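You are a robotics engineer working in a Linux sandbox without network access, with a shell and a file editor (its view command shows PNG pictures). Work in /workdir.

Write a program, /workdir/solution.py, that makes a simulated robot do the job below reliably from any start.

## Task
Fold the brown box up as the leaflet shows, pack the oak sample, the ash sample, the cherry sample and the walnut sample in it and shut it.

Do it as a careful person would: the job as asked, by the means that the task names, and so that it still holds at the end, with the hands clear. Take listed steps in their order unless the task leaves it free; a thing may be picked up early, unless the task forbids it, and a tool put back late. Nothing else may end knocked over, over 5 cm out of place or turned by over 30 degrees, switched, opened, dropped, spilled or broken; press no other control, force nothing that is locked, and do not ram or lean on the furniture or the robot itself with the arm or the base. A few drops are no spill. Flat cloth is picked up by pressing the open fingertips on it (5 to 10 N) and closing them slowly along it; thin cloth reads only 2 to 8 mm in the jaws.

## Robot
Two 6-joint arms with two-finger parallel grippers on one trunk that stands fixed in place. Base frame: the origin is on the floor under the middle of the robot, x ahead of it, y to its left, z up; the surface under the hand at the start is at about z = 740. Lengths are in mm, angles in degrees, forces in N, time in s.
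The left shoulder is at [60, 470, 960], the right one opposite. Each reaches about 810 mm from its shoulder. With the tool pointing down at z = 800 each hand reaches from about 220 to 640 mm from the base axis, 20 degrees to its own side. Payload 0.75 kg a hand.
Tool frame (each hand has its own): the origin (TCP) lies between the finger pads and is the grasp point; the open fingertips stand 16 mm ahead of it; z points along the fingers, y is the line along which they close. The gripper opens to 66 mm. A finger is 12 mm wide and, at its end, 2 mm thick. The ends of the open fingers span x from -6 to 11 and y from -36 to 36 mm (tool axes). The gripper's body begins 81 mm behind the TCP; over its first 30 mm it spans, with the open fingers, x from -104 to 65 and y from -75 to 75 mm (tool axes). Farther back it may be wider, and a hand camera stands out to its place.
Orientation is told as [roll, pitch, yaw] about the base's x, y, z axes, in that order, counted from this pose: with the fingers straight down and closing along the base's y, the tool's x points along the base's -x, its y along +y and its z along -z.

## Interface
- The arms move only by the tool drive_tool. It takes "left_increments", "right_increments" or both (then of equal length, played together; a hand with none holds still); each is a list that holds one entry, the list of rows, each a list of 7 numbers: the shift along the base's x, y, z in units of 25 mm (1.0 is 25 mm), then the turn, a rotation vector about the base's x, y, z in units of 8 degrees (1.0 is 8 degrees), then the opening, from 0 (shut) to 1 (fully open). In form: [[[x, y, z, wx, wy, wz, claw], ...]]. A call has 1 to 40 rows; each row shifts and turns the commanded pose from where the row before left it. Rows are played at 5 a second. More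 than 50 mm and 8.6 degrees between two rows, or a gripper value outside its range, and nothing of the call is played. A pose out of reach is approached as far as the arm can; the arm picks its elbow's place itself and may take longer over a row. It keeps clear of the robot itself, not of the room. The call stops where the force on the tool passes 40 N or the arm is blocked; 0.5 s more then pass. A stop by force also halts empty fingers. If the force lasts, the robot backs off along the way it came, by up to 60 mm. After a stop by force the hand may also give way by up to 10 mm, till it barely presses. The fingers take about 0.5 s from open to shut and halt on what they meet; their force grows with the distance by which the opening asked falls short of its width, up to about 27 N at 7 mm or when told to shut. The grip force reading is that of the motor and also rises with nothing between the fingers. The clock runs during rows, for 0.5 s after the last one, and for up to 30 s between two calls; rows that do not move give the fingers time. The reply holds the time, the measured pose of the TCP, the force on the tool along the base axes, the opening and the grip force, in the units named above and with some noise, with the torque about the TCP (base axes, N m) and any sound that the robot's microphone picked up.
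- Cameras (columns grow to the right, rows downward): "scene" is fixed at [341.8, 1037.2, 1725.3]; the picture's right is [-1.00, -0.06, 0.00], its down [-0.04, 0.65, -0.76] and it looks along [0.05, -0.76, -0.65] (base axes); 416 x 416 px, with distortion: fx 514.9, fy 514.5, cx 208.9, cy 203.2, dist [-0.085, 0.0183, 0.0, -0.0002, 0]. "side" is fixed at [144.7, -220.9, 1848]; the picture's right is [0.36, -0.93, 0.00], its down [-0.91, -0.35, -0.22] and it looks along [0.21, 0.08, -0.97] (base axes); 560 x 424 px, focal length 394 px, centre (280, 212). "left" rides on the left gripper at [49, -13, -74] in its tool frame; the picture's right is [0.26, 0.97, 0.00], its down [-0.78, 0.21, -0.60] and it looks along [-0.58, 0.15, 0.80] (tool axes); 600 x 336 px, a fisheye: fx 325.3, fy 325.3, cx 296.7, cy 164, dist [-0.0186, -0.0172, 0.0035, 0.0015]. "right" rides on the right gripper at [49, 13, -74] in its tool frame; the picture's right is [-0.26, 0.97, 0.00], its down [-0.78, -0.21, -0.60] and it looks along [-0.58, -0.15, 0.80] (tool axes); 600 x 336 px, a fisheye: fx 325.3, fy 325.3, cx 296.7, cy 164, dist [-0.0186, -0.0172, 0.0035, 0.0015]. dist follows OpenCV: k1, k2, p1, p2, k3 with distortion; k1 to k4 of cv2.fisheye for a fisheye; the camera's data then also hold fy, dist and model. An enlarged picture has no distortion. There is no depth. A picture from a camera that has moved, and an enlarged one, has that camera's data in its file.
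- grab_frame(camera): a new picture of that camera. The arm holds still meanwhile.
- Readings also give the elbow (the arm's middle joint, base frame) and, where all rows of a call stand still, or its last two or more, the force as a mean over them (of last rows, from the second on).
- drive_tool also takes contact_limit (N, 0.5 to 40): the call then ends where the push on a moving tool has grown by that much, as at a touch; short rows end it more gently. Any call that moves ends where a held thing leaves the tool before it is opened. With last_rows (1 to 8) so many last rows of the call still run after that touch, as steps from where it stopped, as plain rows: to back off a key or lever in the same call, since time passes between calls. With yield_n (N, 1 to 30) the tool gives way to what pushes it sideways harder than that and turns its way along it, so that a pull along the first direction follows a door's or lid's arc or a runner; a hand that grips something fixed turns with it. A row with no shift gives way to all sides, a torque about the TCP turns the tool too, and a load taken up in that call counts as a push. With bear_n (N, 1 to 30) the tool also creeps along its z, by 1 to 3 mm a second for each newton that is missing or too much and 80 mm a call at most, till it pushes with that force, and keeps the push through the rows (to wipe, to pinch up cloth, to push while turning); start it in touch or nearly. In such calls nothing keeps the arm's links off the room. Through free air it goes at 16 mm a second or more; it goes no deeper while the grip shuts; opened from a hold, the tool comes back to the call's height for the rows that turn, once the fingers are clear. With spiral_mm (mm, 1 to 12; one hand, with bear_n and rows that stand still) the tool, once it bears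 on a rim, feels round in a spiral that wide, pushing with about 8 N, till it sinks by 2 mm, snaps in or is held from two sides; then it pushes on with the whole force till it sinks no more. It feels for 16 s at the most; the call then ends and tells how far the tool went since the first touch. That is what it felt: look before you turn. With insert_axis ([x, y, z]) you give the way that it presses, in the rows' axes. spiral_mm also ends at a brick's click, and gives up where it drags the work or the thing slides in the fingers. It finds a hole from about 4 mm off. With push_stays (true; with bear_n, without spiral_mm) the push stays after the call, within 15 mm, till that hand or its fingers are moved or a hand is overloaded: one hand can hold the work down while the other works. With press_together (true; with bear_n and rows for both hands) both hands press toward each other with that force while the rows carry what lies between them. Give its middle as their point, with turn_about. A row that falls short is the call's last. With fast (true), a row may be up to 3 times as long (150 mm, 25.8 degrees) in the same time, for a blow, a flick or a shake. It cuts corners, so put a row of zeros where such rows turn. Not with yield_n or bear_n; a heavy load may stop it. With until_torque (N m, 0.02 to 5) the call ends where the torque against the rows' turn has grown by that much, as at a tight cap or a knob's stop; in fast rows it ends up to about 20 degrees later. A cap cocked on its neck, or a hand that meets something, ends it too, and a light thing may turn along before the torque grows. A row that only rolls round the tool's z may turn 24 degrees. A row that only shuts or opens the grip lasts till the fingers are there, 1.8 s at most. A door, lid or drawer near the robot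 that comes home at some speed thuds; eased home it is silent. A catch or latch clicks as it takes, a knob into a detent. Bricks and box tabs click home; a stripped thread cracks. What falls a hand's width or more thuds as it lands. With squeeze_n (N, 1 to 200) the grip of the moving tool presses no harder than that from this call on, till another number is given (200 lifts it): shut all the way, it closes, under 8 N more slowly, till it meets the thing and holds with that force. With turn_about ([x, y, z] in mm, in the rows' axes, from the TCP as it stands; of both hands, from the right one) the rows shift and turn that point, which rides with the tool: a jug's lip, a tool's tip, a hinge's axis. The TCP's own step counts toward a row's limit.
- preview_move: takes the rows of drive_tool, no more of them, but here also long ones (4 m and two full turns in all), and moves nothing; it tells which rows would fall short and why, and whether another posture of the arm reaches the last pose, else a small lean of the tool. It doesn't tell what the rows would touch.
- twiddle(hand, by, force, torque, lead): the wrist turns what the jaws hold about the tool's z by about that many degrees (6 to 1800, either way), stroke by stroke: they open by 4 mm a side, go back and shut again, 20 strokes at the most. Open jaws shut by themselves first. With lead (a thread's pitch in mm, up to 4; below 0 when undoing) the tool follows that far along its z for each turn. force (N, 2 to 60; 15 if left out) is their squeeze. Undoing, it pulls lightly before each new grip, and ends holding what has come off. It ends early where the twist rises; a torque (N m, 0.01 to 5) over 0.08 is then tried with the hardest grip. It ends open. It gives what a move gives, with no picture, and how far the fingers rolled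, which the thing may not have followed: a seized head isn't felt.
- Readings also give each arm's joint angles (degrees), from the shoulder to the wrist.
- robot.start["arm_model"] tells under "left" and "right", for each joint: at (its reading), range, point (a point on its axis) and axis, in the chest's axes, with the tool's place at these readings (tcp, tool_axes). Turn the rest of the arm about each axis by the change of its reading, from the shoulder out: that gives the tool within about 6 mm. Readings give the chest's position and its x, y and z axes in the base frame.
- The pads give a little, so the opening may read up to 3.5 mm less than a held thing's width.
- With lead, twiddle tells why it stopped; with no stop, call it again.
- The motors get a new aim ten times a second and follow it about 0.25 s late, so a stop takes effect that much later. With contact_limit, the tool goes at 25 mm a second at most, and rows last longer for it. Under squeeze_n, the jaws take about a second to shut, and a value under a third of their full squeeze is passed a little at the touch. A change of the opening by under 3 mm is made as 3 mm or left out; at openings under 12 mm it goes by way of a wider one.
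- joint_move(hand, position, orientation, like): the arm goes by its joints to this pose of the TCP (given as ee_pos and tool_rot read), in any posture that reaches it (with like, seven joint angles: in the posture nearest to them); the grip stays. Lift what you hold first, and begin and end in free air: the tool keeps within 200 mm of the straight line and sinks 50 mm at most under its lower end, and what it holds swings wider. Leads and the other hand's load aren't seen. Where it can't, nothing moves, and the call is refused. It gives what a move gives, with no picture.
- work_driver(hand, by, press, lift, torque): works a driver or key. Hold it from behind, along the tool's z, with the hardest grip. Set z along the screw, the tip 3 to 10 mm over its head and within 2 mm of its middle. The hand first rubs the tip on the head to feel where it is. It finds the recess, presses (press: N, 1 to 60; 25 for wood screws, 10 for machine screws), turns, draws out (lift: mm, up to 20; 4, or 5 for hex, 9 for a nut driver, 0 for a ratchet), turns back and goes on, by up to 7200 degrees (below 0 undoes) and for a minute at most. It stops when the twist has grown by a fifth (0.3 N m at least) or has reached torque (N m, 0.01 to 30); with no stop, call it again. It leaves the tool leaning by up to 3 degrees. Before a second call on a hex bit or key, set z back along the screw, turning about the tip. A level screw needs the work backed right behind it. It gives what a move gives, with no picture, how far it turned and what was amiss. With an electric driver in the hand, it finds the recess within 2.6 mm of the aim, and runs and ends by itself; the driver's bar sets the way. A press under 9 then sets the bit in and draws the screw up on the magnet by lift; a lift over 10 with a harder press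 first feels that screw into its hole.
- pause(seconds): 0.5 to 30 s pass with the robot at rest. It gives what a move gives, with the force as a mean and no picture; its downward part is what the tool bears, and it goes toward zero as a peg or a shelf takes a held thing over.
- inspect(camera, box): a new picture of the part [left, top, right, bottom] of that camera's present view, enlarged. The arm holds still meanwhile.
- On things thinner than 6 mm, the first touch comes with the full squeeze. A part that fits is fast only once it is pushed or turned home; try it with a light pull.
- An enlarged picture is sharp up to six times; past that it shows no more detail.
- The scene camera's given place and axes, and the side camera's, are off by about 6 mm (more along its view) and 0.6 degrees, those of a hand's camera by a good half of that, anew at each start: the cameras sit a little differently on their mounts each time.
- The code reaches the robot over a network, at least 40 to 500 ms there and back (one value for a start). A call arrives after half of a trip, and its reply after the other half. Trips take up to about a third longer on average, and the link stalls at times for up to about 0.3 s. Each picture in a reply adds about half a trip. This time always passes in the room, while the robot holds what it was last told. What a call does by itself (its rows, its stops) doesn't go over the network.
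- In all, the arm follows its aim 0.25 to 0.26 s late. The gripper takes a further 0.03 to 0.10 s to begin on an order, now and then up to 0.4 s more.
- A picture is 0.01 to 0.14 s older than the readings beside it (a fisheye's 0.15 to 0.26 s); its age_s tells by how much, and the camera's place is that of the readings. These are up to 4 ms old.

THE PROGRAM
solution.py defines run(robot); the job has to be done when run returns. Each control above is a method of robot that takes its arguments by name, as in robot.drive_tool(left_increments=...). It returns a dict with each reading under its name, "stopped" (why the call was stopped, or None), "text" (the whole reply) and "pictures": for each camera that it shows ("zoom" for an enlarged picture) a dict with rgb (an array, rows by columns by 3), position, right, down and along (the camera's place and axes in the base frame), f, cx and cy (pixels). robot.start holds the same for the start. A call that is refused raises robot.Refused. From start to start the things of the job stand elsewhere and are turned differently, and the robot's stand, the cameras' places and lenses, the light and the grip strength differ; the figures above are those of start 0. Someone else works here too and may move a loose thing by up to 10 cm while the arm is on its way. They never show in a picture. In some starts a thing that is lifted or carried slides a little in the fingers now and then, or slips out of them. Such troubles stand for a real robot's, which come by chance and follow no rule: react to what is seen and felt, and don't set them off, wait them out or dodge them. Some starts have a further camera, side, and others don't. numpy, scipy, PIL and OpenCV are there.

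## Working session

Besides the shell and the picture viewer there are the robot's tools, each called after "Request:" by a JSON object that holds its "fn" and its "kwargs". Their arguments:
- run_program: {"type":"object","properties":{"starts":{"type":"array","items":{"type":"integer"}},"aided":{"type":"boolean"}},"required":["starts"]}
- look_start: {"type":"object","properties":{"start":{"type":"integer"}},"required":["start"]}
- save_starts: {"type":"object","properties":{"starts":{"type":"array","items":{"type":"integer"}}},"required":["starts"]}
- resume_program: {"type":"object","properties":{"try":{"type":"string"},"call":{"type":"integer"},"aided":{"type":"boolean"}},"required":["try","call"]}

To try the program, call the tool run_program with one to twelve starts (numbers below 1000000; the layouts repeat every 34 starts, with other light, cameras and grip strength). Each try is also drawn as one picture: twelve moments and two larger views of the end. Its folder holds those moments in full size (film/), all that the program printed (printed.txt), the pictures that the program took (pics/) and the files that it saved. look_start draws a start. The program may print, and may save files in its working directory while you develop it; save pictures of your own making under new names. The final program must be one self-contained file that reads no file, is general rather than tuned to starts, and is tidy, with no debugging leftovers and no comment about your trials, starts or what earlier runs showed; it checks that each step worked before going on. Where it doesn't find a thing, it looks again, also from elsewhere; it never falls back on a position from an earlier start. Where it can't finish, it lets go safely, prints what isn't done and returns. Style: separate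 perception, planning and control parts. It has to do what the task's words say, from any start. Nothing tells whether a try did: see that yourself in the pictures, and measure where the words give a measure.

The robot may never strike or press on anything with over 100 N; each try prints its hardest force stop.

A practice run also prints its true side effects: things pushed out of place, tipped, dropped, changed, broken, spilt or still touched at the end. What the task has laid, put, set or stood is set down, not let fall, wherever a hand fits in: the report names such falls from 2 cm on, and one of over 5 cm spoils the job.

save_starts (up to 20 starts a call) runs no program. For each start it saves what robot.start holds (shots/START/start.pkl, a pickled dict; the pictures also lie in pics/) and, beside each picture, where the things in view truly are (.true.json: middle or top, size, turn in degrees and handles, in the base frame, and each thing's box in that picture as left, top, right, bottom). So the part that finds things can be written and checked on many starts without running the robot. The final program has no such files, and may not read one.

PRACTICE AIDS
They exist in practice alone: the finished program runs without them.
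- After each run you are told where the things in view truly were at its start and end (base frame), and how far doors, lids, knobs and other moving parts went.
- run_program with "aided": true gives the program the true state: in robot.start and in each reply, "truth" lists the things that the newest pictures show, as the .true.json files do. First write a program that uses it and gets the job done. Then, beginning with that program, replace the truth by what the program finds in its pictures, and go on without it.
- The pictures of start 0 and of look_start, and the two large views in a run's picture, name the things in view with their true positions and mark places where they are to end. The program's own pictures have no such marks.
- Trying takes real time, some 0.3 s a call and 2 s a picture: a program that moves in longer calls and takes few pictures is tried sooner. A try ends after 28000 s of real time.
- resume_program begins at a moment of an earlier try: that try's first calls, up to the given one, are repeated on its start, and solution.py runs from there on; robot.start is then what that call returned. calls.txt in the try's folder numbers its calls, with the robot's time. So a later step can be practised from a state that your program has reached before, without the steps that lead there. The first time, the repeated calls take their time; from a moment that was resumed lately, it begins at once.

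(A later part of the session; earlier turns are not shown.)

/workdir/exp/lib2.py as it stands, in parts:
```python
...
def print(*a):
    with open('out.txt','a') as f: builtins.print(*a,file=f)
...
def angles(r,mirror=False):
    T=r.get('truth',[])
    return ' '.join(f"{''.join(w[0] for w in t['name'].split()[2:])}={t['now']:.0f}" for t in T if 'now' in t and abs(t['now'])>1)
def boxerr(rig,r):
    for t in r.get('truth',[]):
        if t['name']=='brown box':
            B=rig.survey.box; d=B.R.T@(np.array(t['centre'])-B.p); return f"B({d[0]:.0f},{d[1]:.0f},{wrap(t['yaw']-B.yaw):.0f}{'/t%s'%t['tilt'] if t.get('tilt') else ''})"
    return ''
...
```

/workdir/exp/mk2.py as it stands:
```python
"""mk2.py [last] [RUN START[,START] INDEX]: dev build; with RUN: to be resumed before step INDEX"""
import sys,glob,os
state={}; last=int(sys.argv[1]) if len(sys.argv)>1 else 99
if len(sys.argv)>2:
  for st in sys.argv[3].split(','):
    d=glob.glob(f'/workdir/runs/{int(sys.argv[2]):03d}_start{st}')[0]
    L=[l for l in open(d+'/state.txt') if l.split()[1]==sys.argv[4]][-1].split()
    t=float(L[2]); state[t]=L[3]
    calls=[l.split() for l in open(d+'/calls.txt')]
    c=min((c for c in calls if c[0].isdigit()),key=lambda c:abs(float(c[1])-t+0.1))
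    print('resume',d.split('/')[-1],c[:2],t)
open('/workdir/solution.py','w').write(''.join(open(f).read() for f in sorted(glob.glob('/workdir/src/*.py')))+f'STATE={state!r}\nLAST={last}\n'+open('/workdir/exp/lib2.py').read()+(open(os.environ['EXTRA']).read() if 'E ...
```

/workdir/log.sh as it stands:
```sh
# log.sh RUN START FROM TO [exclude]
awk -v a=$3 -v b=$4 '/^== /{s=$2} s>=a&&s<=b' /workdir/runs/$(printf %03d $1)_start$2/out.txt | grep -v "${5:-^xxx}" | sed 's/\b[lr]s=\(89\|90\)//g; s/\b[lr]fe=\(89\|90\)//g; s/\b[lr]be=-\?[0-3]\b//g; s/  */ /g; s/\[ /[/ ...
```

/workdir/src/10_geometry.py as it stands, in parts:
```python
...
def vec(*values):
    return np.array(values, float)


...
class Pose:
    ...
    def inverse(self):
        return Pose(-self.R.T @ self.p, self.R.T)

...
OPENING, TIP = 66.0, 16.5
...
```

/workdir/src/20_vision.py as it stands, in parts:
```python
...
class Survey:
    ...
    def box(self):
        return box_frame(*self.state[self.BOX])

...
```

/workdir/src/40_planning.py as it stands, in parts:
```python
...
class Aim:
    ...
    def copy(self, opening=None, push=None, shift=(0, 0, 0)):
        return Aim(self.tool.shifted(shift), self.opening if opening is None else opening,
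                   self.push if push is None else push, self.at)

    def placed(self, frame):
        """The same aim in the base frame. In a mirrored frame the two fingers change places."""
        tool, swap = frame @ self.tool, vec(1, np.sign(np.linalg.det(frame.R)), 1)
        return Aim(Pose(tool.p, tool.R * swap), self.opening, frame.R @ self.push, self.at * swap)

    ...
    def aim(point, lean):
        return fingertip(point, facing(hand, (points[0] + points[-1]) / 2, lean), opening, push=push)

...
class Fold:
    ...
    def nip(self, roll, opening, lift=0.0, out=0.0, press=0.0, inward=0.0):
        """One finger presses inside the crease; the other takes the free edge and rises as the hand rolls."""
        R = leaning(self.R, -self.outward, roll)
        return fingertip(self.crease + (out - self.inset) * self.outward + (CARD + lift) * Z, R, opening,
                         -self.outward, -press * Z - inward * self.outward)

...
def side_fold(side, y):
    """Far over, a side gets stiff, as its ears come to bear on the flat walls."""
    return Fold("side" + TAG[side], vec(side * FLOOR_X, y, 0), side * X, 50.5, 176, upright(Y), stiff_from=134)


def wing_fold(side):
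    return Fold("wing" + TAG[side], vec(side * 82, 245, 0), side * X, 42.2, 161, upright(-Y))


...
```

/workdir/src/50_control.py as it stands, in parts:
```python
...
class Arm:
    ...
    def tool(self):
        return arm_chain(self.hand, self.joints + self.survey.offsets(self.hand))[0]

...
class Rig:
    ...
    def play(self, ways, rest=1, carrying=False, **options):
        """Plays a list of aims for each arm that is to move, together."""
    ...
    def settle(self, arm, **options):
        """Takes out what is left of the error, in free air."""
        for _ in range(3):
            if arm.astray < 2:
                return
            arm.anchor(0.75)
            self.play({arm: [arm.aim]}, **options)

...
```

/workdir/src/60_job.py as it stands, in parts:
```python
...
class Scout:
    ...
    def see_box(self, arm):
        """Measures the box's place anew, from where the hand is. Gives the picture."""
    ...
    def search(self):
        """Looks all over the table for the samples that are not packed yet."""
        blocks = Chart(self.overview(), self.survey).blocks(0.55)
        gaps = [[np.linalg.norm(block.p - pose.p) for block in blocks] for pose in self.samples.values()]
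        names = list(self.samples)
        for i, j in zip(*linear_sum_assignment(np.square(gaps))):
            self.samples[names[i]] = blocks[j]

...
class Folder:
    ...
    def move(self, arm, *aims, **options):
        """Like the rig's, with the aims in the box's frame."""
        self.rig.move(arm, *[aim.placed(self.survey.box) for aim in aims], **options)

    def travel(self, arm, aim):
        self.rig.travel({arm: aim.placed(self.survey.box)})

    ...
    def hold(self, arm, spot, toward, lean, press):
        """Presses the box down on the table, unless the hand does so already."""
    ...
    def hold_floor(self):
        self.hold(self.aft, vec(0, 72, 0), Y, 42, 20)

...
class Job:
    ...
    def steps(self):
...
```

```bash
cd /workdir && ./log.sh 59 4440 11 12 'missing' | head -90
```

```text
== 11 folding the far wing real 590 oak[283, 466, 750]-60/0 ash[485, -353, 750]16/0 che[536, 398, 750]47/0 wal[416, -437, 750]121/0
420 lift<hold L[-3 73 30] e[-1 -2 -3] F[3 -3 -5] w50 wt=89 iw=90 fw=89 lbe=-9 rbe=-12 B(-1,-1,-0) 
425 hold<crease_lid L[15 489 128] e[-1 -1 -2] F[5 -1 -1] w65 wt=89 iw=90 fw=89 lbe=-9 B(-1,-1,-0) 
432 hold<crease_lid R[-0 150 27] e[-0 -0 2] F[-5 -6 2] w51 lbe=-9 rbe=-12 iw=90 B(-1,-1,-0) 
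434 hold<crease_lid R[0 150 6] e[0 -0 -0] F[-5 -6 2] w51 lbe=-9 rbe=-12 iw=90 B(-1,-1,-0) 
435 hold<crease_lid R[-1 149 -3] e[-1 -1 -6] F[-3 -6 26] w51 lbe=-9 rbe=-12 iw=90 B(-1,-1,-0) 
440 nip<fold_up L[79 243 45] e[0 -2 2] F[1 -1 2] w52 lbe=-9 rbe=-12 iw=90 B(-1,0,-0) 
 see left True [102. 133. 0.1 0.4] [401.2 -69.3 2.3] [-0.7 0.9 0.2] B(-0,-1,-0)
442 nip<fold_up L[79 244 7] e[-0 -1 0] F[-0 1 1] w52 lbe=-9 rbe=-12 iw=90 B(-0,-1,-0) 
444 nip<fold_up L[73 245 1] e[2 0 -2] F[15 -4 3] w53 lbe=-9 rbe=-12 iw=90 B(-0,-1,-0) 
445 nip<fold_up L[73 245 1] e[1 0 -2] F[1 4 22] w53 lbe=-9 rbe=-12 iw=90 B(-0,-1,-0) 
451 nip<fold_up L[73 245 1] e[1 0 -2] F[2 4 23] w52 lbe=-9 rbe=-12 iw=90 B(-0,-1,-0) 
454 nip<fold_up L[72 245 1] e[0 0 -2] F[13 -4 18] w51 rlw=8 lbe=-9 rbe=-12 iw=90 B(-0,-1,-0) 
456 nip<fold_up L[63 245 -3] e[-9 0 -6] F[5 -2 20] w30 lbe=-9 rbe=-12 iw=90 B(-0,-1,-0) 
459 nip<fold_up L[71 248 4] e[-1 3 -1] F[-5 4 1] w66 lbe=-9 rbe=-12 iw=90 B(-0,-1,-0) 
461 nip<fold_up L[78 246 41] e[-1 1 -2] F[-1 -0 -3] w66 lbe=-9 rbe=-12 iw=90 B(-0,-1,-0) 
 see left True [91. 121. 0.1 0.2] [401.5 -69. 2.4] [0.4 0.3 0.1] B(-1,-1,-0)
463 nip<fold_up L[79 245 7] e[-0 -0 0] F[-5 4 2] w51 lbe=-9 rbe=-12 iw=90 B(-1,-1,-0) 
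465 nip<fold_up L[72 245 1] e[1 0 -2] F[13 -2 0] w52 lbe=-9 rbe=-12 iw=90 B(-1,-1,-0) 
466 nip<fold_up L[73 245 1] e[1 0 -2] F[3 4 21] w52 lbe=-9 rbe=-12 iw=90 B(-1,-1,-0) 
472 nip<fold_up L[73 245 1] e[1 0 -2] F[2 5 23] w52 lbe=-9 rbe=-12 iw=90 B(-1,-1,-0) 
475 nip<fold_up L[71 245 1] e[-1 0 -2] F[11 -3 20] w51 rlw=8 lbe=-9 rbe=-12 iw=90 B(-1,-1,-0) 
478 nip<fold_up L[63 246 -2] e[-9 1 -5] F[4 1 20] w32 rlw=7 lbe=-9 rbe=-12 iw=90 B(-1,-1,-0) 
480 nip<fold_up L[73 246 7] e[1 1 2] F[-6 4 1] w66 rlw=7 lbe=-9 rbe=-12 iw=90 B(-1,-1,-0) 
482 nip<fold_up L[78 245 41] e[-1 0 -2] F[3 -3 -2] w66 rlw=7 lbe=-9 rbe=-12 iw=90 B(-1,-1,-0) 
 see left True [93. 123. 0.1 0.6] [402. -68.4 2.6] [0.5 0.6 0.2] B(-1,-2,-1)
484 nip<fold_up L[79 245 7] e[0 -0 0] F[-5 3 1] w51 rlw=7 lbe=-9 rbe=-12 iw=90 B(-1,-2,-1) 
486 nip<fold_up L[72 245 2] e[1 -0 -1] F[9 -0 1] w53 rlw=7 lbe=-9 rbe=-12 iw=90 B(-1,-2,-1) 
487 nip<fold_up L[72 245 1] e[0 0 -2] F[-1 5 23] w52 rlw=7 lbe=-9 rbe=-12 iw=90 B(-0,-2,0) 
492 nip<fold_up L[73 245 1] e[1 0 -2] F[2 5 22] w50 rlw=7 lbe=-9 rbe=-12 iw=90 B(-0,-2,0) 
496 nip<fold_up L[72 245 1] e[0 -0 -2] F[13 -3 19] w49 rlw=14 lbe=-9 rbe=-12 iw=90 B(-0,-2,0) 
498 nip<fold_up L[72 245 1] e[-0 0 -2] F[13 -5 16] w47 rlw=39 lbe=-9 rbe=-12 iw=90 B(-0,-2,0) 
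501 nip<fold_up L[73 246 7] e[1 1 2] F[-5 4 1] w66 rlw=15 lbe=-9 rbe=-12 iw=90 B(-0,-2,0) 
502 sweep<fold_up L[123 246 2] e[1 1 2] F[12 -1 7] w65 rlw=15 lbe=-9 rbe=-12 iw=90 B(-0,-2,0) 
505 sweep<fold_up L[59 245 18] e[4 -0 2] F[4 -2 4] w66 rlw=144 lbe=-9 rbe=-12 iw=90 B(-0,-1,0) 
506 sweep<fold_up L[51 247 6] e[-2 2 -4] F[4 -0 4] w66 rlw=171 lbe=-9 rbe=-12 iw=90 B(-0,-1,0) 
508 sweep<fold_up L[50 247 6] e[-2 2 -3] F[3 -0 4] w66 rlw=172 lbe=-9 rbe=-12 iw=90 B(-0,-1,0) 
508 sweep<fold_up L[50 247 6] e[-2 2 -2] F[2 -0 7] w66 rlw=172 lbe=-9 rbe=-12 iw=90 B(-0,-1,0) 
509 sweep<fold_up L[50 247 6] e[-1 2 -1] F[2 -1 9] w66 rlw=172 lbe=-9 rbe=-12 iw=90 B(-0,-1,0) 
514 sweep<fold_up L[50 247 6] e[-1 2 -2] F[2 -0 11] w66 rlw=172 lbe=-9 rbe=-12 iw=90 B(-0,-1,0) 
516 sweep<fold_up L[79 248 29] e[-4 3 -3] F[-5 4 1] w66 rlw=102 lbe=-9 rbe=-12 iw=90 B(-0,-1,0) 
518 lift<sweep L[79 248 82] e[-4 3 -5] F[0 -1 -2] w66 rlw=102 lbe=-9 rbe=-12 iw=90 B(-0,-1,0) 
519 withdraw<fold_up L[16 247 98] e[-2 2 -4] F[4 -4 -2] w66 lbe=-9 rbe=-12 rlw=102 iw=90 B(-0,-1,0) 
 see left True [81. 107. 0.1 0.9] [402.7 -67.7 3.1] [0.6 0.7 0.5] B(-1,-1,-0)
 fitting [{'wing+': 104}, {'wing+': 104}] | lbe=-9 rbe=-12 rlw=102 iw=90
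== 12 folding the near wing real 725 oak[283, 466, 750]-60/0 ash[485, -353, 750]16/0 che[536, 398, 750]47/0 wal[416, -437, 750]121/0
523 nip<fold_up L[-83 247 38] e[-4 2 -5] F[0 -0 1] w51 lbe=-9 rbe=-12 rlw=102 iw=90 B(-1,-1,-0) 
 see left True [45. 82. 0.1 0.4] [403.4 -68. 3.2] [0.8 -0.3 0.1] B(-1,-1,-0)
525 nip<fold_up L[-80 243 8] e[-1 -2 1] F[-1 0 2] w51 lbe=-9 rbe=-12 rlw=102 iw=90 B(-1,-1,-0) 
526 settle<nip L[-79 246 6] e[-0 1 -1] F[-1 -0 1] w51 lbe=-9 rbe=-12 rlw=102 iw=90 B(-1,-1,-0) 
528 nip<fold_up L[-72 247 2] e[-1 2 -1] F[-11 3 14] w52 lbe=-9 rbe=-12 rlw=102 iw=90 B(-1,-1,-0) 
529 nip<fold_up L[-71 248 2] e[1 3 -1] F[-6 -0 26] w52 lbe=-9 rbe=-12 rlw=102 iw=90 B(-1,-1,-0) 
535 nip<fold_up L[-71 248 1] e[1 3 -2] F[-7 -1 27] w52 lbe=-9 rbe=-12 rlw=102 iw=90 B(-1,-1,-0) 
538 nip<fold_up L[-69 248 1] e[3 3 -2] F[-8 2 26] w51 llw=8 lbe=-9 rbe=-12 rlw=102 iw=90 B(-1,-1,-0) 
541 nip<fold_up L[-61 249 -2] e[11 4 -5] F[-1 -4 18] w32 lbe=-9 rbe=-12 rlw=102 iw=90 B(-1,-1,-0) 
544 nip<fold_up L[-70 245 5] e[2 0 -0] F[3 -2 -3] w66 lbe=-9 rbe=-12 rlw=102 iw=90 B(-1,-1,-0) 
545 nip<fold_up L[-79 249 42] e[0 4 -1] F[2 -2 -2] w66 lbe=-9 rbe=-12 rlw=102 iw=90 B(-1,-1,-0) 
 see left True [50. 81. 0.1 0.3] [404. -68.5 3. ] [0.6 -0.5 -0.1] B(-2,-0,-0)
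547 nip<fold_up L[-77 247 7] e[2 2 0] F[1 -0 2] w51 lbe=-9 rbe=-12 rlw=102 iw=90 B(-2,-0,-0) 
548 settle<nip L[-79 246 7] e[-0 1 -0] F[1 -1 2] w51 lbe=-9 rbe=-12 rlw=102 iw=90 B(-2,-0,-0) 
550 nip<fold_up L[-71 248 2] e[-0 3 -1] F[-9 2 8] w52 lbe=-9 rbe=-12 rlw=102 iw=90 B(-2,-0,-0) 
551 nip<fold_up L[-71 248 1] e[1 3 -2] F[-5 -1 30] w52 lbe=-9 rbe=-12 rlw=102 iw=90 B(-2,-0,-0) 
557 nip<fold_up L[-71 248 1] e[1 3 -2] F[-7 2 27] w52 lbe=-9 rbe=-12 rlw=102 iw=90 B(-2,-0,-0) 
560 nip<fold_up L[-70 248 1] e[2 3 -2] F[-7 1 29] w52 llw=8 lbe=-9 rbe=-12 rlw=102 iw=90 B(-2,-0,-0) 
563 nip<fold_up L[-62 249 -2] e[10 4 -5] F[-1 -1 19] w34 lbe=-9 rbe=-12 rlw=102 iw=90 B(-2,-0,-0) 
566 nip<fold_up L[-72 244 5] e[-0 -1 0] F[2 -3 -3] w66 lbe=-9 rbe=-12 rlw=102 iw=90 B(-2,-0,-0) 
567 nip<fold_up L[-80 247 42] e[-1 2 -1] F[2 -2 -3] w66 lbe=-9 rbe=-12 rlw=102 iw=90 B(-2,-0,-0) 
 see left True [48. 79. 0.1 0.3] [404.1 -68.6 3. ] [0.1 -0.1 -0. ] B(-2,-0,-0)
569 nip<fold_up L[-78 245 8] e[1 -0 1] F[1 -1 2] w52 lbe=-9 rbe=-12 rlw=102 iw=90 B(-2,-0,-0) 
571 nip<fold_up L[-71 248 2] e[0 3 -1] F[-10 3 10] w52 lbe=-9 rbe=-12 rlw=102 iw=90 B(-2,-0,-1) 
572 nip<fold_up L[-71 248 2] e[1 3 -1] F[-5 -0 25] w52 lbe=-9 rbe=-12 rlw=102 iw=90 B(-2,-0,-1) 
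578 nip<fold_up L[-71 248 2] e[1 3 -1] F[-6 -1 27] w52 lbe=-9 rbe=-12 rlw=102 iw=90 B(-2,-0,-1) 
581 nip<fold_up L[-70 249 2] e[2 4 -1] F[-7 4 26] w51 llw=8 lbe=-9 rbe=-12 rlw=102 iw=91 B(-2,-0,-1) 
584 nip<fold_up L[-62 250 -2] e[10 5 -5] F[1 -3 18] w32 lbe=-9 rbe=-12 rlw=102 iw=91 B(-2,-0,-1) 
587 nip<fold_up L[-72 244 6] e[0 -1 1] F[2 -4 -3] w66 lbe=-9 rbe=-12 rlw=102 iw=91 B(-2,-0,-1) 
588 nip<fold_up L[-79 246 44] e[-0 1 1] F[3 -4 -2] w66 lbe=-9 rbe=-12 rlw=102 iw=91 B(-2,-0,-1) 
 see left True [48. 79. 0.1 0.3] [403.9 -68.4 2.8] [-0.1 0.3 -0.2] B(-2,-1,-1)
590 nip<fold_up L[-79 245 8] e[0 -0 1] F[1 -1 2] w52 lbe=-9 rbe=-12 rlw=102 iw=91 B(-2,-1,-1) 
592 nip<fold_up L[-71 248 2] e[-0 3 -1] F[-11 4 9] w53 lbe=-9 rbe=-12 rlw=102 iw=91 B(-2,-1,-1) 
594 nip<fold_up L[-71 248 2] e[1 3 -1] F[-4 -1 26] w53 lbe=-9 rbe=-12 rlw=102 iw=91 B(-2,-1,-1) 
599 nip<fold_up L[-72 248 2] e[0 3 -1] F[-6 -1 28] w52 lbe=-9 rbe=-12 rlw=102 iw=91 B(-2,-1,-1) 
602 nip<fold_up L[-71 248 2] e[1 3 -1] F[-7 2 24] w51 llw=8 lbe=-9 rbe=-12 rlw=102 iw=91 B(-2,-1,-1) 
605 nip<fold_up L[-64 250 -2] e[8 5 -5] F[-2 -0 18] w34 lbe=-9 rbe=-12 rlw=102 iw=91 B(-2,-1,-1) 
607 nip<fold_up L[-72 244 6] e[-0 -1 1] F[3 -3 -2] w66 lbe=-9 rbe=-12 rlw=102 iw=91 B(-2,-1,-1) 
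609 nip<fold_up L[-80 247 44] e[-1 2 1] F[3 -2 -3] w66 lbe=-9 rbe=-12 rlw=102 iw=91 B(-2,-1,-1) 
While folding the near wing: the wing- does not come off the table.
610 let_go<attempt L[-80 247 44] e[-1 2 1] F[3 -3 -2] w66 lbe=-9 rbe=-12 rlw=102 iw=91 B(-2,-1,-1) 
612 lift<let_go L[-80 246 93] e[-1 1 1] F[0 1 -3] w66 lbe=-9 rbe=-12 rlw=102 iw=91 B(-2,-1,-1) 
613 let_go<attempt R[-3 150 -2] e[-3 2 -5] F[1 1 -1] w63 lbe=-9 rbe=-12 rlw=102 iw=91 B(1,0,-1) 
615 lift<let_go R[-4 150 94] e[-4 1 -5] F[-1 -1 -3] w63 lbe=-9 rbe=-12 rlw=102 wt=89 B(1,0,-1) 
```

```bash
cd /workdir && cat > exp/nips.py <<'E'
import sys,glob,re
for run in sys.argv[1:]:
  for d in sorted(glob.glob(f'/workdir/runs/{int(run):03d}_*')):
    L=open(d+'/out.txt').read().split('\n'); step=None; res={}
    for i,l in enumerate(L):
        if l.startswith('== '): step=int(l.split()[1])
        if ' nip<' in l and ' w66' in l.replace('w65','w66') and ' nip<' in L[i-1] and not re.search(r' w6[56]',L[i-1]):
            w=int(re.search(r' w(\d+)',L[i-1]).group(1)); w0=int(re.search(r' w(\d+)',L[i-3]).group(1))
            res.setdefault(step,[]).append(f"{w0}>{w}")
    print(d.split('/')[-1][4:].ljust(12),' | '.join(f"{s}:"+','.join(v[:5]) for s,v in res.items()))
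E
python3 exp/nips.py 58 59; ./log.sh 59 3071 12 12 'missing' | head -40
```

```text
start1075    3:54>52 | 4:60>40,56>53 | 8:59>55 | 11:52>30,51>48 | 12:50>33,50>45 | 13:52>50
start11348   3:56>54 | 4:60>57 | 8:59>56 | 11:50>34,48>45 | 12:52>50 | 13:51>48
start116     3:57>38,55>51 | 4:61>56 | 8:60>56 | 11:52>32,50>47 | 12:52>49 | 13:51>48
start170029  3:56>54 | 4:53>52 | 8:60>52 | 11:47>32,51>48 | 12:50>48 | 13:51>49
start1722    3:56>54 | 4:61>58 | 8:59>56 | 11:53>30,50>47 | 12:49>47 | 13:50>48
start2641    3:58>56 | 4:58>55 | 8:58>56 | 11:50>48 | 12:43>42 | 13:52>49
start34028   3:57>55 | 4:60>57 | 8:59>56 | 11:52>49 | 12:51>49 | 13:52>49
start3424    3:57>42,55>52 | 4:58>38,57>54 | 8:61>58 | 11:51>32,49>47 | 12:51>31,43>42 | 13:52>48
start355     3:60>55 | 4:61>39,60>54 | 8:59>56 | 11:51>49 | 12:54>51 | 13:50>48
start680030  3:57>54 | 4:60>57 | 8:60>57 | 11:52>32,50>48 | 12:51>49 | 13:50>48
start6859    3:56>40,55>52 | 4:56>54 | 8:61>55 | 11:50>30,52>30,51>49 | 12:52>32,52>50 | 13:51>48
start699     3:52>50 | 4:59>56 | 8:58>52 | 11:51>32,51>49 | 12:52>49 | 13:51>49
start102053  3:57>39,57>54 | 4:59>39,57>54 | 8:58>54 | 11:48>31,49>47 | 12:50>30,52>49 | 13:51>48
start10565   3:57>54 | 4:58>55 | 8:59>55 | 11:52>32,50>48 | 12:50>48 | 13:51>49
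start1154    3:56>54 | 4:61>39,59>55 | 8:61>54 | 11:51>34,50>47 | 12:51>49 | 13:50>48
start1731    3:59>56 | 4:53>51 | 8:61>58 | 11:52>32,49>47 | 12:51>31,51>49 | 13:52>49
start2447    3:55>41,56>52 | 4:59>41,55>52 | 8:59>55 | 11:49>33,49>30,50>47 | 12:52>33,52>31,51>32,52>31,51>32 | 13:52>50
start26433   3:52>50 | 4:58>55 | 8:59>56 | 11:51>49 | 12:51>49 | 13:50>48
start306021  3:54>52 | 4:60>42,57>53 | 8:58>54 | 11:49>32,50>48 | 12:51>32,51>48 | 13:51>48
start3071    3:55>53 | 4:59>56 | 8:59>56 | 11:51>30,51>30,51>48 | 12:52>50 | 13:51>48
start357     3:56>37,56>53 | 4:57>54 | 8:61>57 | 11:49>29,51>48 | 12:53>50 | 13:52>49
start4440    3:56>41,57>53 | 4:59>42,58>55 | 8:60>56 | 11:52>30,52>32,50>47 | 12:52>32,52>34,52>32,52>34,51>31
start6827    3:58>55 | 4:59>56 | 8:59>54 | 11:52>31,51>48 | 12:51>31,49>46 | 13:50>48
start732     3:59>57 | 4:59>55 | 8:59>56 | 11:49>48 | 12:50>48 | 13:51>48
== 12 folding the near wing real 903 oak[414, 372, 750]-34/0 ash[475, -340, 750]-108/0 che[549, 373, 750]48/0 wal[610, -384, 750]91/0
715 nip<fold_up L[-83 249 36] e[-4 4 -7] F[0 2 1] w51 lbe=-17 rbe=-14 rlw=103 iw=93 B(-4,4,0) 
 see left False [0 0 0 0] [394. -64.4 2.8] [0. 0. 0.] B(-4,4,0)
717 nip<fold_up L[-79 243 10] e[0 -2 3] F[0 -0 2] w51 lbe=-17 rbe=-14 rlw=103 iw=93 B(-4,4,0) 
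718 settle<nip L[-79 245 7] e[-0 -0 0] F[1 -1 1] w51 lbe=-17 rbe=-14 rlw=103 iw=93 B(-4,4,0) 
720 nip<fold_up L[-75 243 4] e[-4 -2 1] F[-15 6 17] w49 lbe=-17 rbe=-14 rlw=103 iw=93 B(-4,4,0) 
STOP stopped in row 4 (left hand): the force on the tool passed its limit at 43 N (the readings are from after the stop); the commanded pose is now the measured one []
724 nip<fold_up L[-101 244 3] e[0 -0 0] F[0 -1 1] w51 llw=1 lbe=-17 rbe=-14 rlw=103 iw=93 B(-5,2,0) 
While folding the near wing: stopped in row 4 (left hand): the force on the tool passed its limit at 43 N (the readings are from after the stop); the commanded pose is no
725 let_go<attempt L[-101 243 3] e[-0 -1 -0] F[-1 1 0] w65 llw=1 lbe=-17 rbe=-14 rlw=103 iw=93 B(-6,2,0) 
728 lift<let_go L[-102 246 90] e[-1 2 -3] F[0 -1 -4] w65 lbe=-17 rbe=-14 llw=1 rlw=103 iw=93 B(-6,2,0) 
730 let_go<attempt R[4 145 3] e[-2 -0 0] F[-1 -2 1] w65 lbe=-17 rbe=-14 llw=1 rlw=103 iw=93 B(-3,2,0) 
732 lift<let_go R[4 143 88] e[-2 -2 -6] F[-0 -0 -3] w65 llw=1 lbe=-17 rbe=-14 rlw=103 wt=86 B(-3,2,0) 
739 recover<attempt L[29 485 128] e[-1 1 -2] F[3 -1 0] w65 R[-11 -356 126] e[0 -1 -4] F[4 0 -1] w65 wt=86 fw=89 rlw=103 iw=93 llw=1 B(-3,2,0) 
743 find_box<lay_out L[-52 278 205] e[1 1 -1] F[-4 3 -2] w65 R[-66 -159 212] e[-2 1 -2] F[-3 -3 -2] w65 wt=86 fw=89 iw=93 llw=1 rlw=103 lbe=-17 B(-3,2,0) 
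 see left True [230. 456. 0.4 0.5] [398.2 -65.4 2.6] [4.2 -1. -0.2] B(-7,3,0)
 see right True [98. 347. 0.3 1.4] [397.8 -65.3 2.4] [-0.4 0.1 -0.2] B(-7,3,1)
743 hold<crease_lid wt=86 fw=89 iw=93 llw=1 rlw=103 lbe=-17 B(-7,3,1) 
750 hold<crease_lid R[-1 150 29] e[-1 0 4] F[-4 -5 2] w49 lbe=-17 rbe=-14 rlw=103 llw=1 iw=93 B(-7,3,1) 
752 hold<crease_lid R[-0 151 6] e[-0 1 -0] F[-4 -4 3] w49 lbe=-17 rbe=-14 rlw=103 llw=1 iw=93 B(-7,3,1) 
754 hold<crease_lid R[-1 150 1] e[-1 0 -2] F[-5 -8 28] w49 lbe=-17 rbe=-14 rlw=103 llw=1 iw=93 B(-7,3,1) 
760 nip<fold_up L[-79 245 43] e[0 0 -0] F[1 0 0] w53 llw=1 lbe=-17 rbe=-14 rlw=103 iw=93 B(-7,3,1) 
 see left False [0 0 0 0] [397.8 -65.3 2.4] [0. 0. 0.] B(-7,3,1)
762 nip<fold_up L[-79 245 7] e[0 0 -0] F[-1 0 2] w53 llw=1 lbe=-17 rbe=-14 rlw=103 iw=93 B(-7,3,1) 
764 nip<fold_up L[-68 247 4] e[3 2 1] F[-7 2 7] w53 lbe=-17 rbe=-14 rlw=103 iw=93 B(-6,3,-0) 
766 nip<fold_up L[-67 247 4] e[5 2 1] F[-5 2 30] w53 lbe=-17 rbe=-14 rlw=103 iw=93 B(-6,3,-0) 
772 nip<fold_up L[-67 247 4] e[5 2 1] F[-5 1 28] w52 lbe=-17 rbe=-14 rlw=103 iw=93 B(-6,3,-0) 
775 nip<fold_up L[-65 247 4] e[7 2 1] F[-6 2 26] w52 llw=9 lbe=-17 rbe=-14 rlw=103 iw=93 B(-6,3,-0) 
778 nip<fold_up L[-65 247 4] e[7 2 1] F[-6 4 28] w50 llw=35 lbe=-17 rbe=-14 rlw=103 iw=93 B(-6,3,-0) 
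781 nip<fold_up L[-72 243 7] e[0 -2 2] F[2 -3 -3] w66 llw=13 lbe=-17 rbe=-14 rlw=103 iw=93 B(-6,3,-0) 
783 sweep<fold_up L[-130 244 4] e[-8 -1 4] F[-18 6 21] w63 llw=13 lbe=-17 rbe=-14 rlw=103 iw=93 B(-5,2,-0) 
786 sweep<fold_up L[-57 244 18] e[-2 -1 2] F[-6 4 7] w66 llw=138 lbe=-17 rbe=-14 rlw=103 iw=93 B(-7,3,-1) 
788 sweep<fold_up L[-52 244 11] e[1 -1 0] F[-4 3 8] w66 llw=162 lbe=-17 rbe=-14 rlw=103 iw=93 B(-7,3,-1) 
789 sweep<fold_up L[-51 244 10] e[1 -1 0] F[-3 2 6] w66 llw=165 lbe=-17 rbe=-14 rlw=103 iw=93 B(-7,3,-1) 
790 sweep<fold_up L[-51 244 8] e[1 -1 -1] F[-3 2 7] w66 llw=170 lbe=-17 rbe=-14 rlw=103 iw=93 B(-7,3,-1) 
792 sweep<fold_up L[-50 244 7] e[1 -1 -0] F[-4 3 8] w66 llw=172 lbe=-17 rbe=-14 rlw=103 iw=93 B(-7,3,-1) 
797 sweep<fold_up L[-50 244 7] e[1 -1 -0] F[-5 2 8] w66 llw=172 lbe=-17 rbe=-14 rlw=103 iw=93 B(-7,3,-1) 
799 sweep<fold_up L[-83 246 30] e[0 1 -2] F[3 -3 -2] w66 llw=103 lbe=-17 rbe=-14 rlw=103 iw=93 B(-7,3,-1) 
800 lift<sweep L[-82 245 85] e[1 0 -2] F[1 -0 -3] w66 llw=102 lbe=-17 rbe=-14 rlw=103 iw=93 B(-7,3,-1) 
802 withdraw<fold_up L[-18 245 102] e[-0 0 -0] F[-4 3 1] w66 lbe=-17 rbe=-14 llw=102 rlw=103 iw=93 B(-7,3,-1) 
```

```bash
cd /workdir && cat > exp/nips2.py <<'E'
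import sys,glob,re,collections
key={3:('rs','ls'),4:('ls','rs'),8:('iw','iw'),11:('rlw','llw'),12:('llw','rlw'),13:('lf','lf')}
out=collections.defaultdict(list)
for run in sys.argv[1:]:
  for d in sorted(glob.glob(f'/workdir/runs/{int(run):03d}_*')):
    L=open(d+'/out.txt').read().split('\n'); step=None; seen=set(); m=int(int(d.split('start')[1])%34 in (17,18,32))
    for i,l in enumerate(L):
        if l.startswith('== '): step=int(l.split()[1])
        if ' nip<' in l and ' w66' in l.replace('w65','w66') and ' nip<' in L[i-1] and not re.search(r' w6[56]',L[i-1]) and step not in seen:
            seen.add(step); k=key[step][m]
            a=lambda s:int((re.search(r' '+k+r'=(-?\d+)',s) or [0,0])[1])
            w=int(re.search(r' w(\d+)',L[i-1]).group(1)); w0=int(re.search(r' w(\d+)',L[i-3]).group(1))
            z=re.search(r'e\[(\S+) (\S+) (\S+)\]',L[i-3]).group(3)
            out[step].append((a(L[i-2]),'ok' if w0-w<9 else 'X',a(L[i-1]),a(l)))
for s,v in out.items(): print(s,' '.join(f'{a}{b}{c}/{e}' for a,b,c,e in sorted(v)))
E
python3 exp/nips2.py 58 59
```

```text
3 7X3/3 7X4/4 7X6/5 7X7/7 7X9/7 7ok32/11 7ok32/11 7ok32/11 7ok32/11 7ok33/12 7ok34/12 7ok34/12 7ok35/12 7ok35/12 7ok35/13 7ok36/13 8X10/8 8X10/9 8ok34/12 8ok34/12 8ok35/10 8ok35/13 8ok35/13 8ok36/13
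4 7X0/0 7X6/6 7X6/6 7X7/7 7X10/10 7X11/11 7ok33/11 7ok35/12 7ok35/13 7ok36/13 7ok36/13 7ok36/13 7ok36/13 7ok36/14 7ok36/14 7ok36/14 7ok37/14 7ok37/14 8X4/4 8X11/11 8ok34/12 8ok37/14 8ok37/14 8ok37/14
8 3ok18/2 3ok18/2 3ok20/4 3ok20/4 3ok20/4 3ok21/4 3ok21/5 3ok21/5 3ok21/5 3ok22/5 3ok22/5 3ok22/5 3ok22/5 3ok22/6 3ok23/5 3ok23/6 3ok23/6 3ok23/6 3ok23/6 3ok24/6 3ok24/6 3ok24/7 4ok18/3 4ok21/4
11 7X5/5 8X0/0 8X0/0 8X0/0 8X0/0 8X0/0 8X0/0 8X0/0 8X0/1 8X1/1 8X4/4 8X5/5 8X5/5 8X6/6 8X6/6 8X7/7 8X7/7 8X7/7 8X11/11 8ok32/11 8ok33/11 8ok34/12 8ok34/12 8ok34/12
12 7X10/10 8X0/0 8X0/0 8X0/0 8X0/0 8X0/0 8X0/0 8X2/2 8X9/9 8ok31/10 8ok33/11 8ok33/12 8ok34/12 8ok34/12 8ok34/12 8ok34/12 8ok34/12 8ok34/12 8ok34/12 8ok34/12 8ok35/12 8ok35/12 8ok36/13 9ok35/13
13 7ok33/12 7ok33/12 7ok34/12 8ok33/11 8ok33/12 8ok34/12 8ok34/12 8ok34/12 8ok34/12 8ok34/12 8ok34/12 8ok34/12 8ok34/12 8ok34/12 8ok34/12 8ok34/12 8ok34/12 8ok34/12 8ok34/12 8ok34/12 8ok35/12 8ok35/12 8ok35/13
```

```bash
cd /workdir && cat > exp/x2.py <<'E'

def trial(self, arm, fold, top, squeeze=14, inward=8, press=22, level=-3.5, onego=True, speed=0.8):
    rig=self.rig
    self.travel(arm, fold.nip(level, fold.span, lift=40, out=7))
    self.scout.see_box(arm)
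    self.move(arm, fold.nip(level, fold.span, lift=4, out=7))
    rig.settle(arm)
    self.move(arm, fold.nip(level, fold.span, out=7, press=6), fold.nip(level, fold.span, out=-1, press=6, inward=6), speed=0.6)
    self.move(arm, fold.nip(level, fold.span, press=press, inward=inward), rest=0)
    self.move(arm, fold.nip(level, fold.span, press=press, inward=inward).copy(opening=fold.width - 10), rest=0, squeeze_n=squeeze)
    w0=arm.width; g0=rig.reply[arm.hand+'_gripper_force']
    width = max(arm.width + 2, fold.width)
    A=lambda roll: fold.nip(roll, width, press=press, inward=inward).copy(opening=fold.width - 10).placed(self.survey.box)
    if onego:
        rig.play({arm:[A(r) for r in [*np.linspace(level,0,5), *np.arange(2,top,4*speed), top]]},rest=2)
    else:
        rig.move(arm,A(level),A(3),speed=0.2,rest=2); rig.move(arm,*[A(r) for r in np.linspace(3,top,6)],speed=speed,rest=2)
    print('TRIAL',fold.name,w0,g0,arm.width,rig.reply[arm.hand+'_gripper_force'],angles(rig.reply),boxerr(rig,rig.reply))
    self.move(arm, fold.nip(top, OPENING, press=6), fold.nip(top / 2, OPENING, press=6), fold.nip(0, OPENING, press=3), fold.nip(0, OPENING, lift=2), rest=0)
    self.move(arm, fold.nip(0, OPENING, lift=40, out=7))
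def hook(job):
    f=job.folder
    def sides():
        f.hold_floor()
        for s in (1,-1): trial(f,f.fore,side_fold(s,-55),27,**V)
    def wings():
        f.hold(f.fore, vec(0, 150, 0), -Y, 45, 20)
        for s in (1,-1): trial(f,f.aft,wing_fold(s),24,**V)
    old=job.steps()
    job.steps=lambda: old[:3]+[('wings',wings),('sides',sides)]
V=dict(squeeze=14,inward=8,onego=True)
E
EXTRA=exp/x2.py python3 exp/mk2.py 99 59 4440,2447 3
```

```text
resume 059_start4440 ['64', '96.5'] 96.5
resume 059_start2447 ['64', '123.5'] 123.5
```

Request:
{"fn": "resume_program", "kwargs": {"try": "059_start4440", "call": 64, "aided": true}}

```text
start 4440: the program ran to its end; ended at 226 s after 51 calls; force stops 0; side effects: sample box is still touched; picture: runs/060_start4440/film.png
truly, at the start (base frame, mm): brown box middle [353.0, -13.0, 741.0], turned 13.0 degrees; oak sample middle [230.0, 417.0, 750.0], turned -60.0 degrees; brown box inside top [352.0, -12.0, 743.0], turned 13.0 degrees; ash sample middle [317.0, -298.0, 750.0], turned 31.0 degrees; cherry sample middle [536.0, 398.0, 750.0], turned 47.0 degrees; walnut sample middle [416.0, -437.0, 750.0], turned 121.0 degrees; brown box right lid wing middle [400.0, 235.0, 741.0], turned to 0.0 degrees (shut 90.0, open 0.0); brown box lid middle [302.0, 209.0, 741.0], turned to 0.0 degrees (shut 90.0, open 0.0); brown box right back ear middle [436.0, 125.0, 741.0], turned to 0.0 degrees (shut 90.0, open 0.0); brown box back wall middle [327.0, 100.0, 741.0], turned to -0.0 degrees (shut 90.0, open 0.0); brown box front wall middle [379.0, -127.0, 741.0], turned to -0.0 degrees (shut 90.0, open 0.0); brown box left front ear middle [270.0, -153.0, 741.0], turned to -0.0 degrees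 (shut 90.0, open 0.0); brown box wall top middle [385.0, -155.0, 741.0], turned to -0.0 degrees (shut 90.0, open 0.0); brown box inner wall middle [391.0, -182.0, 741.0], turned to 0.0 degrees (shut 90.0, open 0.0); brown box lid flap middle [278.0, 313.0, 741.0], turned to 0.0 degrees (shut 90.0, open 0.0); brown box left lid wing middle [202.0, 190.0, 741.0], turned to 0.0 degrees (shut 90.0, open 0.0)
truly, at the end (base frame, mm): brown box middle [400.0, -69.0, 741.0], turned 1.0 degrees; oak sample middle [283.0, 466.0, 750.0], turned -60.0 degrees; brown box inside top [400.0, -68.0, 743.0], turned 1.0 degrees; ash sample middle [485.0, -353.0, 750.0], turned 16.0 degrees; cherry sample middle [536.0, 398.0, 750.0], turned 47.0 degrees; walnut sample middle [416.0, -437.0, 750.0], turned 121.0 degrees; brown box back wall middle [398.0, 47.0, 742.0], turned to 0.4 degrees (shut 90.0, open 0.0); brown box left side middle [289.0, -71.0, 747.0], turned to 12.6 degrees (shut 90.0, open 0.0); brown box left front ear middle [291.0, -189.0, 747.0], turned to 0.0 degrees (shut 90.0, open 0.0); brown box left back ear middle [287.0, 45.0, 747.0], turned to 0.1 degrees (shut 90.0, open 0.0); brown box right back ear middle [509.0, 49.0, 743.0], turned to 0.1 degrees (shut 90.0, open 0.0); brown box right side middle [511.0, -67.0, 743.0], turned to 4.6 degrees (shut 90.0, open 0.0); brown box front wall middle [402.0, -186.0, 742.0], turned to 0.0 degrees (shut 90.0, open 0.0); brown box lid middle [396.0, 159.0, 742.0], turned to -0.4 degrees (shut 90.0, open 0.0); brown box wall top middle [402.0, -214.0, 742.0], turned to 0.0 degrees (shut 90.0, open 0.0); brown box inner wall middle [403.0, -242.0, 742.0], turned to 0.0 degrees (shut 90.0, open 0.0)
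truly, parts that move: brown box right lid wing turns from 90 (shut) to 0 (open) degrees: 0 at the start, 0 to 1 on the way, 1 at the end; brown box lid turns from 90 (shut) to 0 (open) degrees: 0 at the start, -0.4 to 0.2 on the way, -0.4 at the end; brown box right back ear turns from 90 (shut) to 0 (open) degrees: 0 at the start, 0 to 0.1 on the way, 0.1 at the end; brown box back wall turns from 90 (shut) to 0 (open) degrees: -0 at the start, -0.2 to 0.4 on the way, 0.4 at the end; brown box front wall turns from 90 (shut) to 0 (open) degrees: -0 at the start, -0 to 0.1 on the way, 0 at the end; brown box left front ear turns from 90 (shut) to 0 (open) degrees: -0 at the start, -0 to 0.1 on the way, 0 at the end; brown box wall top turns from 90 (shut) to 0 (open) degrees: -0 at the start, -0 to -0 on the way, 0 at the end; brown box inner wall turns from 90 (shut) to 0 (open) degrees: 0 at the start, 0 to 0 on the way, 0 at the end
```

```bash
cd /workdir; ls runs | tail -2; grep -h "TRIAL\|FAIL\|Error\|While" runs/$(ls runs | tail -1)/out.txt
```

```text
059_start732
060_start4440
TRIAL wing+ 51.3 12.9 30.2 0.1  B(0,-1,0)
TRIAL wing- 52.6 12.5 32.9 0.1  B(-1,-2,-0)
TRIAL side+ 57.8 12.9 38.7 0.0 rs=5 B(-2,-3,-1)
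TRIAL side- 58.9 12.8 52.6 12.0 ls=34 rs=5 B(-1,-0,-0)
```

```bash
cd /workdir && cat > exp/x2.py <<'E'

def ang(rig,fold):
    T=rig.reply.get('truth',[]); k={'wing+':'right lid wing','wing-':'left lid wing','side+':'right side','side-':'left side'}[fold.name]
    return ([t['now'] for t in T if t['name'].endswith(k)]+[-99])[0]
def rolled(self,arm,fold):
    R=self.survey.box.R.T@arm.tool.R; return math.degrees(math.asin(R[:,2]@fold.outward))
def trial(self, arm, fold, top, squeeze=10, inward=5, press=22, level=-3.5, steps=((3,0.2),(24,0.8))):
    rig=self.rig
    self.travel(arm, fold.nip(level, fold.span, lift=40, out=7))
    self.scout.see_box(arm)
    self.move(arm, fold.nip(level, fold.span, lift=4, out=7))
    rig.settle(arm); log=[]
    def note(): 
        B=self.survey.box.inverse(); f=B.R@arm.force
        log.append(f"r{rolled(self,arm,fold):.1f} a{ang(rig,fold):.1f} w{arm.width:.1f} g{rig.reply[arm.hand+'_gripper_force']:.0f} x{(B@(arm.tool@arm.aim.at)-fold.crease)@fold.outward:.1f} z{(B@(arm.tool@arm.aim.at))[2]:.1f} F{f@fold.outward:.0f},{f[2]:.0f}")
    note()
    self.move(arm, fold.nip(level, fold.span, out=7, press=6), fold.nip(level, fold.span, out=-1, press=6, inward=6), speed=0.6); note()
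    self.move(arm, fold.nip(level, fold.span, press=press, inward=inward), rest=0); note()
    self.move(arm, fold.nip(level, fold.span, press=press, inward=inward).copy(opening=fold.width - 10), rest=0, squeeze_n=squeeze); note()
    for roll,speed in steps:
        width = max(arm.width + 2, fold.width)
        self.move(arm,fold.nip(roll, width, press=press, inward=inward).copy(opening=fold.width - 10),speed=speed,rest=2); note()
        if arm.width<fold.width-4: break
    self.move(arm, fold.nip(roll, OPENING, press=6), fold.nip(roll / 2, OPENING, press=6), fold.nip(0, OPENING, press=3), fold.nip(0, OPENING, lift=2), rest=0)
    self.move(arm, fold.nip(0, OPENING, lift=40, out=7))
    print('TRIAL',fold.name,squeeze,inward,press,level,f'set {ang(rig,fold):.1f}',boxerr(rig,rig.reply),'\nTRIAL    '+'\nTRIAL    '.join(' | '.join(log[i:i+4]) for i in range(0,len(log),4)))
    return ang(rig,fold)>2
def hook(job):
    f=job.folder
    def wings():
        f.hold(f.fore, vec(0, 150, 0), -Y, 45, 20)
        for s,vs in V.items():
            for v in vs:
                if trial(f,f.aft,wing_fold(s),24,**v): break
    old=job.steps()
    job.steps=lambda: old[:3]+[('wings',wings)]
fine=tuple((r,0.2) for r in (-2,0,2,4,6,8,11,15,24))
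V={1:[dict(steps=fine),dict(level=-6.5,steps=fine)],-1:[dict(steps=fine),dict(squeeze=14,inward=8,steps=fine),dict(level=-6.5,steps=fine)]}
E
EXTRA=exp/x2.py python3 exp/mk2.py 99 59 4440,2447 3; cat > tr.sh <<'E'
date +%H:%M; d=$(ls -dt /workdir/runs/*/ | head -1); echo $d; grep -h "TRIAL\|FAIL\|Error\|While\|STOP" $d/out.txt | sed 's/^TRIAL //' | cut -c1-${W:-220}
E
chmod +x tr.sh
```

```text
resume 059_start4440 ['64', '96.5'] 96.5
resume 059_start2447 ['64', '123.5'] 123.5
```

Request:
{"fn": "resume_program", "kwargs": {"try": "059_start4440", "call": 64, "aided": true}}

```text
start 4440: the program ran to its end; ended at 213 s after 54 calls; force stops 0; side effects: sample box lid is still touched; picture: runs/061_start4440/film.png
truly, at the start (base frame, mm): brown box middle [353.0, -13.0, 741.0], turned 13.0 degrees; oak sample middle [230.0, 417.0, 750.0], turned -60.0 degrees; brown box inside top [352.0, -12.0, 743.0], turned 13.0 degrees; ash sample middle [317.0, -298.0, 750.0], turned 31.0 degrees; cherry sample middle [536.0, 398.0, 750.0], turned 47.0 degrees; walnut sample middle [416.0, -437.0, 750.0], turned 121.0 degrees; brown box right lid wing middle [400.0, 235.0, 741.0], turned to 0.0 degrees (shut 90.0, open 0.0); brown box lid middle [302.0, 209.0, 741.0], turned to 0.0 degrees (shut 90.0, open 0.0); brown box right back ear middle [436.0, 125.0, 741.0], turned to 0.0 degrees (shut 90.0, open 0.0); brown box back wall middle [327.0, 100.0, 741.0], turned to -0.0 degrees (shut 90.0, open 0.0); brown box front wall middle [379.0, -127.0, 741.0], turned to -0.0 degrees (shut 90.0, open 0.0); brown box left front ear middle [270.0, -153.0, 741.0], turned to -0.0 degrees (shut 90.0, open 0.0); brown box wall top middle [385.0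, -155.0, 741.0], turned to -0.0 degrees (shut 90.0, open 0.0); brown box inner wall middle [391.0, -182.0, 741.0], turned to 0.0 degrees (shut 90.0, open 0.0); brown box lid flap middle [278.0, 313.0, 741.0], turned to 0.0 degrees (shut 90.0, open 0.0); brown box left lid wing middle [202.0, 190.0, 741.0], turned to 0.0 degrees (shut 90.0, open 0.0)
truly, at the end (base frame, mm): brown box middle [400.0, -67.0, 742.0], turned 1.0 degrees; oak sample middle [283.0, 466.0, 750.0], turned -60.0 degrees; brown box inside top [400.0, -65.0, 743.0], turned 1.0 degrees; ash sample middle [485.0, -353.0, 750.0], turned 16.0 degrees; cherry sample middle [536.0, 398.0, 750.0], turned 47.0 degrees; walnut sample middle [416.0, -437.0, 750.0], turned 121.0 degrees; brown box back wall middle [397.0, 50.0, 741.0], turned to -0.2 degrees (shut 90.0, open 0.0); brown box left lid wing middle [293.0, 162.0, 745.0], turned to 11.9 degrees (shut 90.0, open 0.0); brown box lid middle [395.0, 161.0, 741.0], turned to 0.2 degrees (shut 90.0, open 0.0); brown box left back ear middle [286.0, 47.0, 742.0], turned to -0.0 degrees (shut 90.0, open 0.0); brown box right back ear middle [509.0, 52.0, 742.0], turned to -0.0 degrees (shut 90.0, open 0.0); brown box right lid wing middle [496.0, 167.0, 744.0], turned to 8.6 degrees (shut 90.0, open 0.0); brown box lid flap middle [392.0, 268.0, 742.0], turned to 0.2 degrees (shut 90.0, open 0.0); brown box left side middle [289.0, -70.0, 742.0], turned to 0.1 degrees (shut 90.0, open 0.0); brown box right side middle [512.0, -64.0, 742.0], turned to 0.1 degrees (shut 90.0, open 0.0); brown box front wall middle [403.0, -184.0, 742.0], turned to 0.0 degrees (shut 90.0, open 0.0)
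truly, parts that move: brown box right lid wing turns from 90 (shut) to 0 (open) degrees: 0 at the start, 0 to 22.2 on the way, 8.6 at the end; brown box lid turns from 90 (shut) to 0 (open) degrees: 0 at the start, 0 to 0.3 on the way, 0.2 at the end; brown box right back ear turns from 90 (shut) to 0 (open) degrees: 0 at the start, 0 to 0 on the way, -0 at the end; brown box back wall turns from 90 (shut) to 0 (open) degrees: -0 at the start, -0.2 to -0 on the way, -0.2 at the end; brown box front wall turns from 90 (shut) to 0 (open) degrees: -0 at the start, -0 to 0.1 on the way, 0 at the end; brown box left front ear turns from 90 (shut) to 0 (open) degrees: -0 at the start, -0 to 0.1 on the way, 0.1 at the end; brown box wall top turns from 90 (shut) to 0 (open) degrees: -0 at the start, -0 to -0 on the way, 0 at the end; brown box inner wall turns from 90 (shut) to 0 (open) degrees: 0 at the start, 0 to 0 on the way, 0 at the end
```

```bash
cd /workdir && ./tr.sh
```

```text
17:07
/workdir/runs/061_start4440/
wing+ 10 5 22 -3.5 set 8.5 B(0,-0,0) 
   r-3.6 a0.3 w50.6 g0 x-2.9 z6.8 F-1,2 | r-3.1 a0.3 w51.8 g4 x-9.0 z1.4 F13,3 | r-3.1 a0.2 w51.8 g4 x-8.8 z1.2 F1,23 | r-3.1 a0.3 w51.1 g8 x-8.5 z1.1 F5,24
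   r-1.9 a1.7 w50.9 g9 x-9.6 z1.1 F13,21 | r-0.2 a3.9 w50.9 g9 x-9.4 z1.1 F12,20 | r1.7 a6.2 w50.8 g9 x-9.6 z1.0 F13,20 | r3.7 a8.6 w50.8 g9 x-9.4 z1.0 F13,21
   r5.8 a11.0 w50.6 g8 x-9.6 z1.1 F14,20 | r7.7 a13.3 w50.4 g8 x-9.8 z0.9 F14,20 | r10.9 a17.3 w50.2 g9 x-9.6 z1.2 F13,20 | r14.9 a22.2 w49.9 g8 x-9.7 z1.2 F13,21
   r23.1 a8.5 w30.6 g0 x-18.2 z-2.5 F3,24
wing- 10 5 22 -3.5 set 0.8 B(-0,0,-0) 
   r-3.3 a0.4 w50.8 g0 x-3.6 z7.4 F-0,2 | r-2.8 a0.2 w50.9 g0 x-11.1 z1.7 F10,10 | r-2.8 a0.2 w50.9 g1 x-11.1 z1.5 F6,26 | r-2.9 a0.1 w50.8 g9 x-11.2 z1.5 F5,27
   r-1.5 a1.9 w50.8 g9 x-12.1 z1.2 F8,31 | r0.4 a4.3 w50.6 g9 x-12.0 z1.2 F8,27 | r2.4 a6.7 w50.6 g8 x-12.1 z1.3 F8,25 | r4.5 a9.2 w50.4 g8 x-12.2 z1.3 F7,26
   r6.3 a11.3 w50.2 g8 x-11.9 z1.3 F9,26 | r8.2 a13.6 w50.0 g9 x-11.9 z1.1 F8,27 | r10.7 a0.6 w32.8 g0 x-20.4 z-0.3 F2,19
wing- 14 8 22 -3.5 set 11.9 B(-1,0,-1) 
   r-3.6 a0.8 w50.4 g0 x-3.0 z7.6 F0,2 | r-3.1 a0.6 w50.9 g2 x-11.0 z1.8 F11,9 | r-3.0 a0.6 w50.9 g2 x-11.1 z1.6 F8,26 | r-2.9 a0.7 w50.8 g12 x-11.2 z1.6 F10,25
   r-1.6 a2.3 w50.6 g12 x-12.0 z1.3 F13,28 | r0.1 a4.4 w50.6 g11 x-11.9 z1.2 F12,27 | r2.1 a6.9 w50.4 g11 x-11.9 z1.3 F13,26 | r4.4 a9.7 w50.2 g12 x-12.1 z1.2 F11,27
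   r6.4 a12.0 w50.0 g12 x-12.0 z1.2 F12,26 | r8.3 a14.4 w50.0 g12 x-11.7 z1.3 F12,24 | r11.2 a17.8 w49.7 g12 x-12.0 z1.3 F11,24 | r15.4 a23.0 w49.3 g12 x-11.9 z1.2 F11,24
   r24.5 a33.9 w48.2 g12 x-12.2 z1.1 F11,25
```

```bash
cd /workdir && python3 - <<'E'
s=open('exp/x2.py').read()
s=s[:s.index('def hook')]+'''def hook(job):
    f=job.folder
    def wings():
        f.hold(f.fore, vec(0, 150, 0), -Y, 45, 20)
        for s in (1,-1):
            for v in V:
                if trial(f,f.aft,wing_fold(s),24,**v): break
    def sides():
        f.hold_floor()
        for s in (1,-1):
            for v in V:
                if trial(f,f.fore,side_fold(s,-55),27,**v): break
    old=job.steps()
    job.steps=lambda: old[:3]+[('wings',wings),('sides',sides)]
V=[dict(squeeze=15,inward=8,steps=((25,0.22),)),dict(squeeze=19,inward=9,steps=((25,0.22),))]
'''
open('exp/x2.py','w').write(s)
E
EXTRA=exp/x2.py python3 exp/mk2.py 99 59 4440,2447 3
```

```text
resume 059_start4440 ['64', '96.5'] 96.5
resume 059_start2447 ['64', '123.5'] 123.5
```

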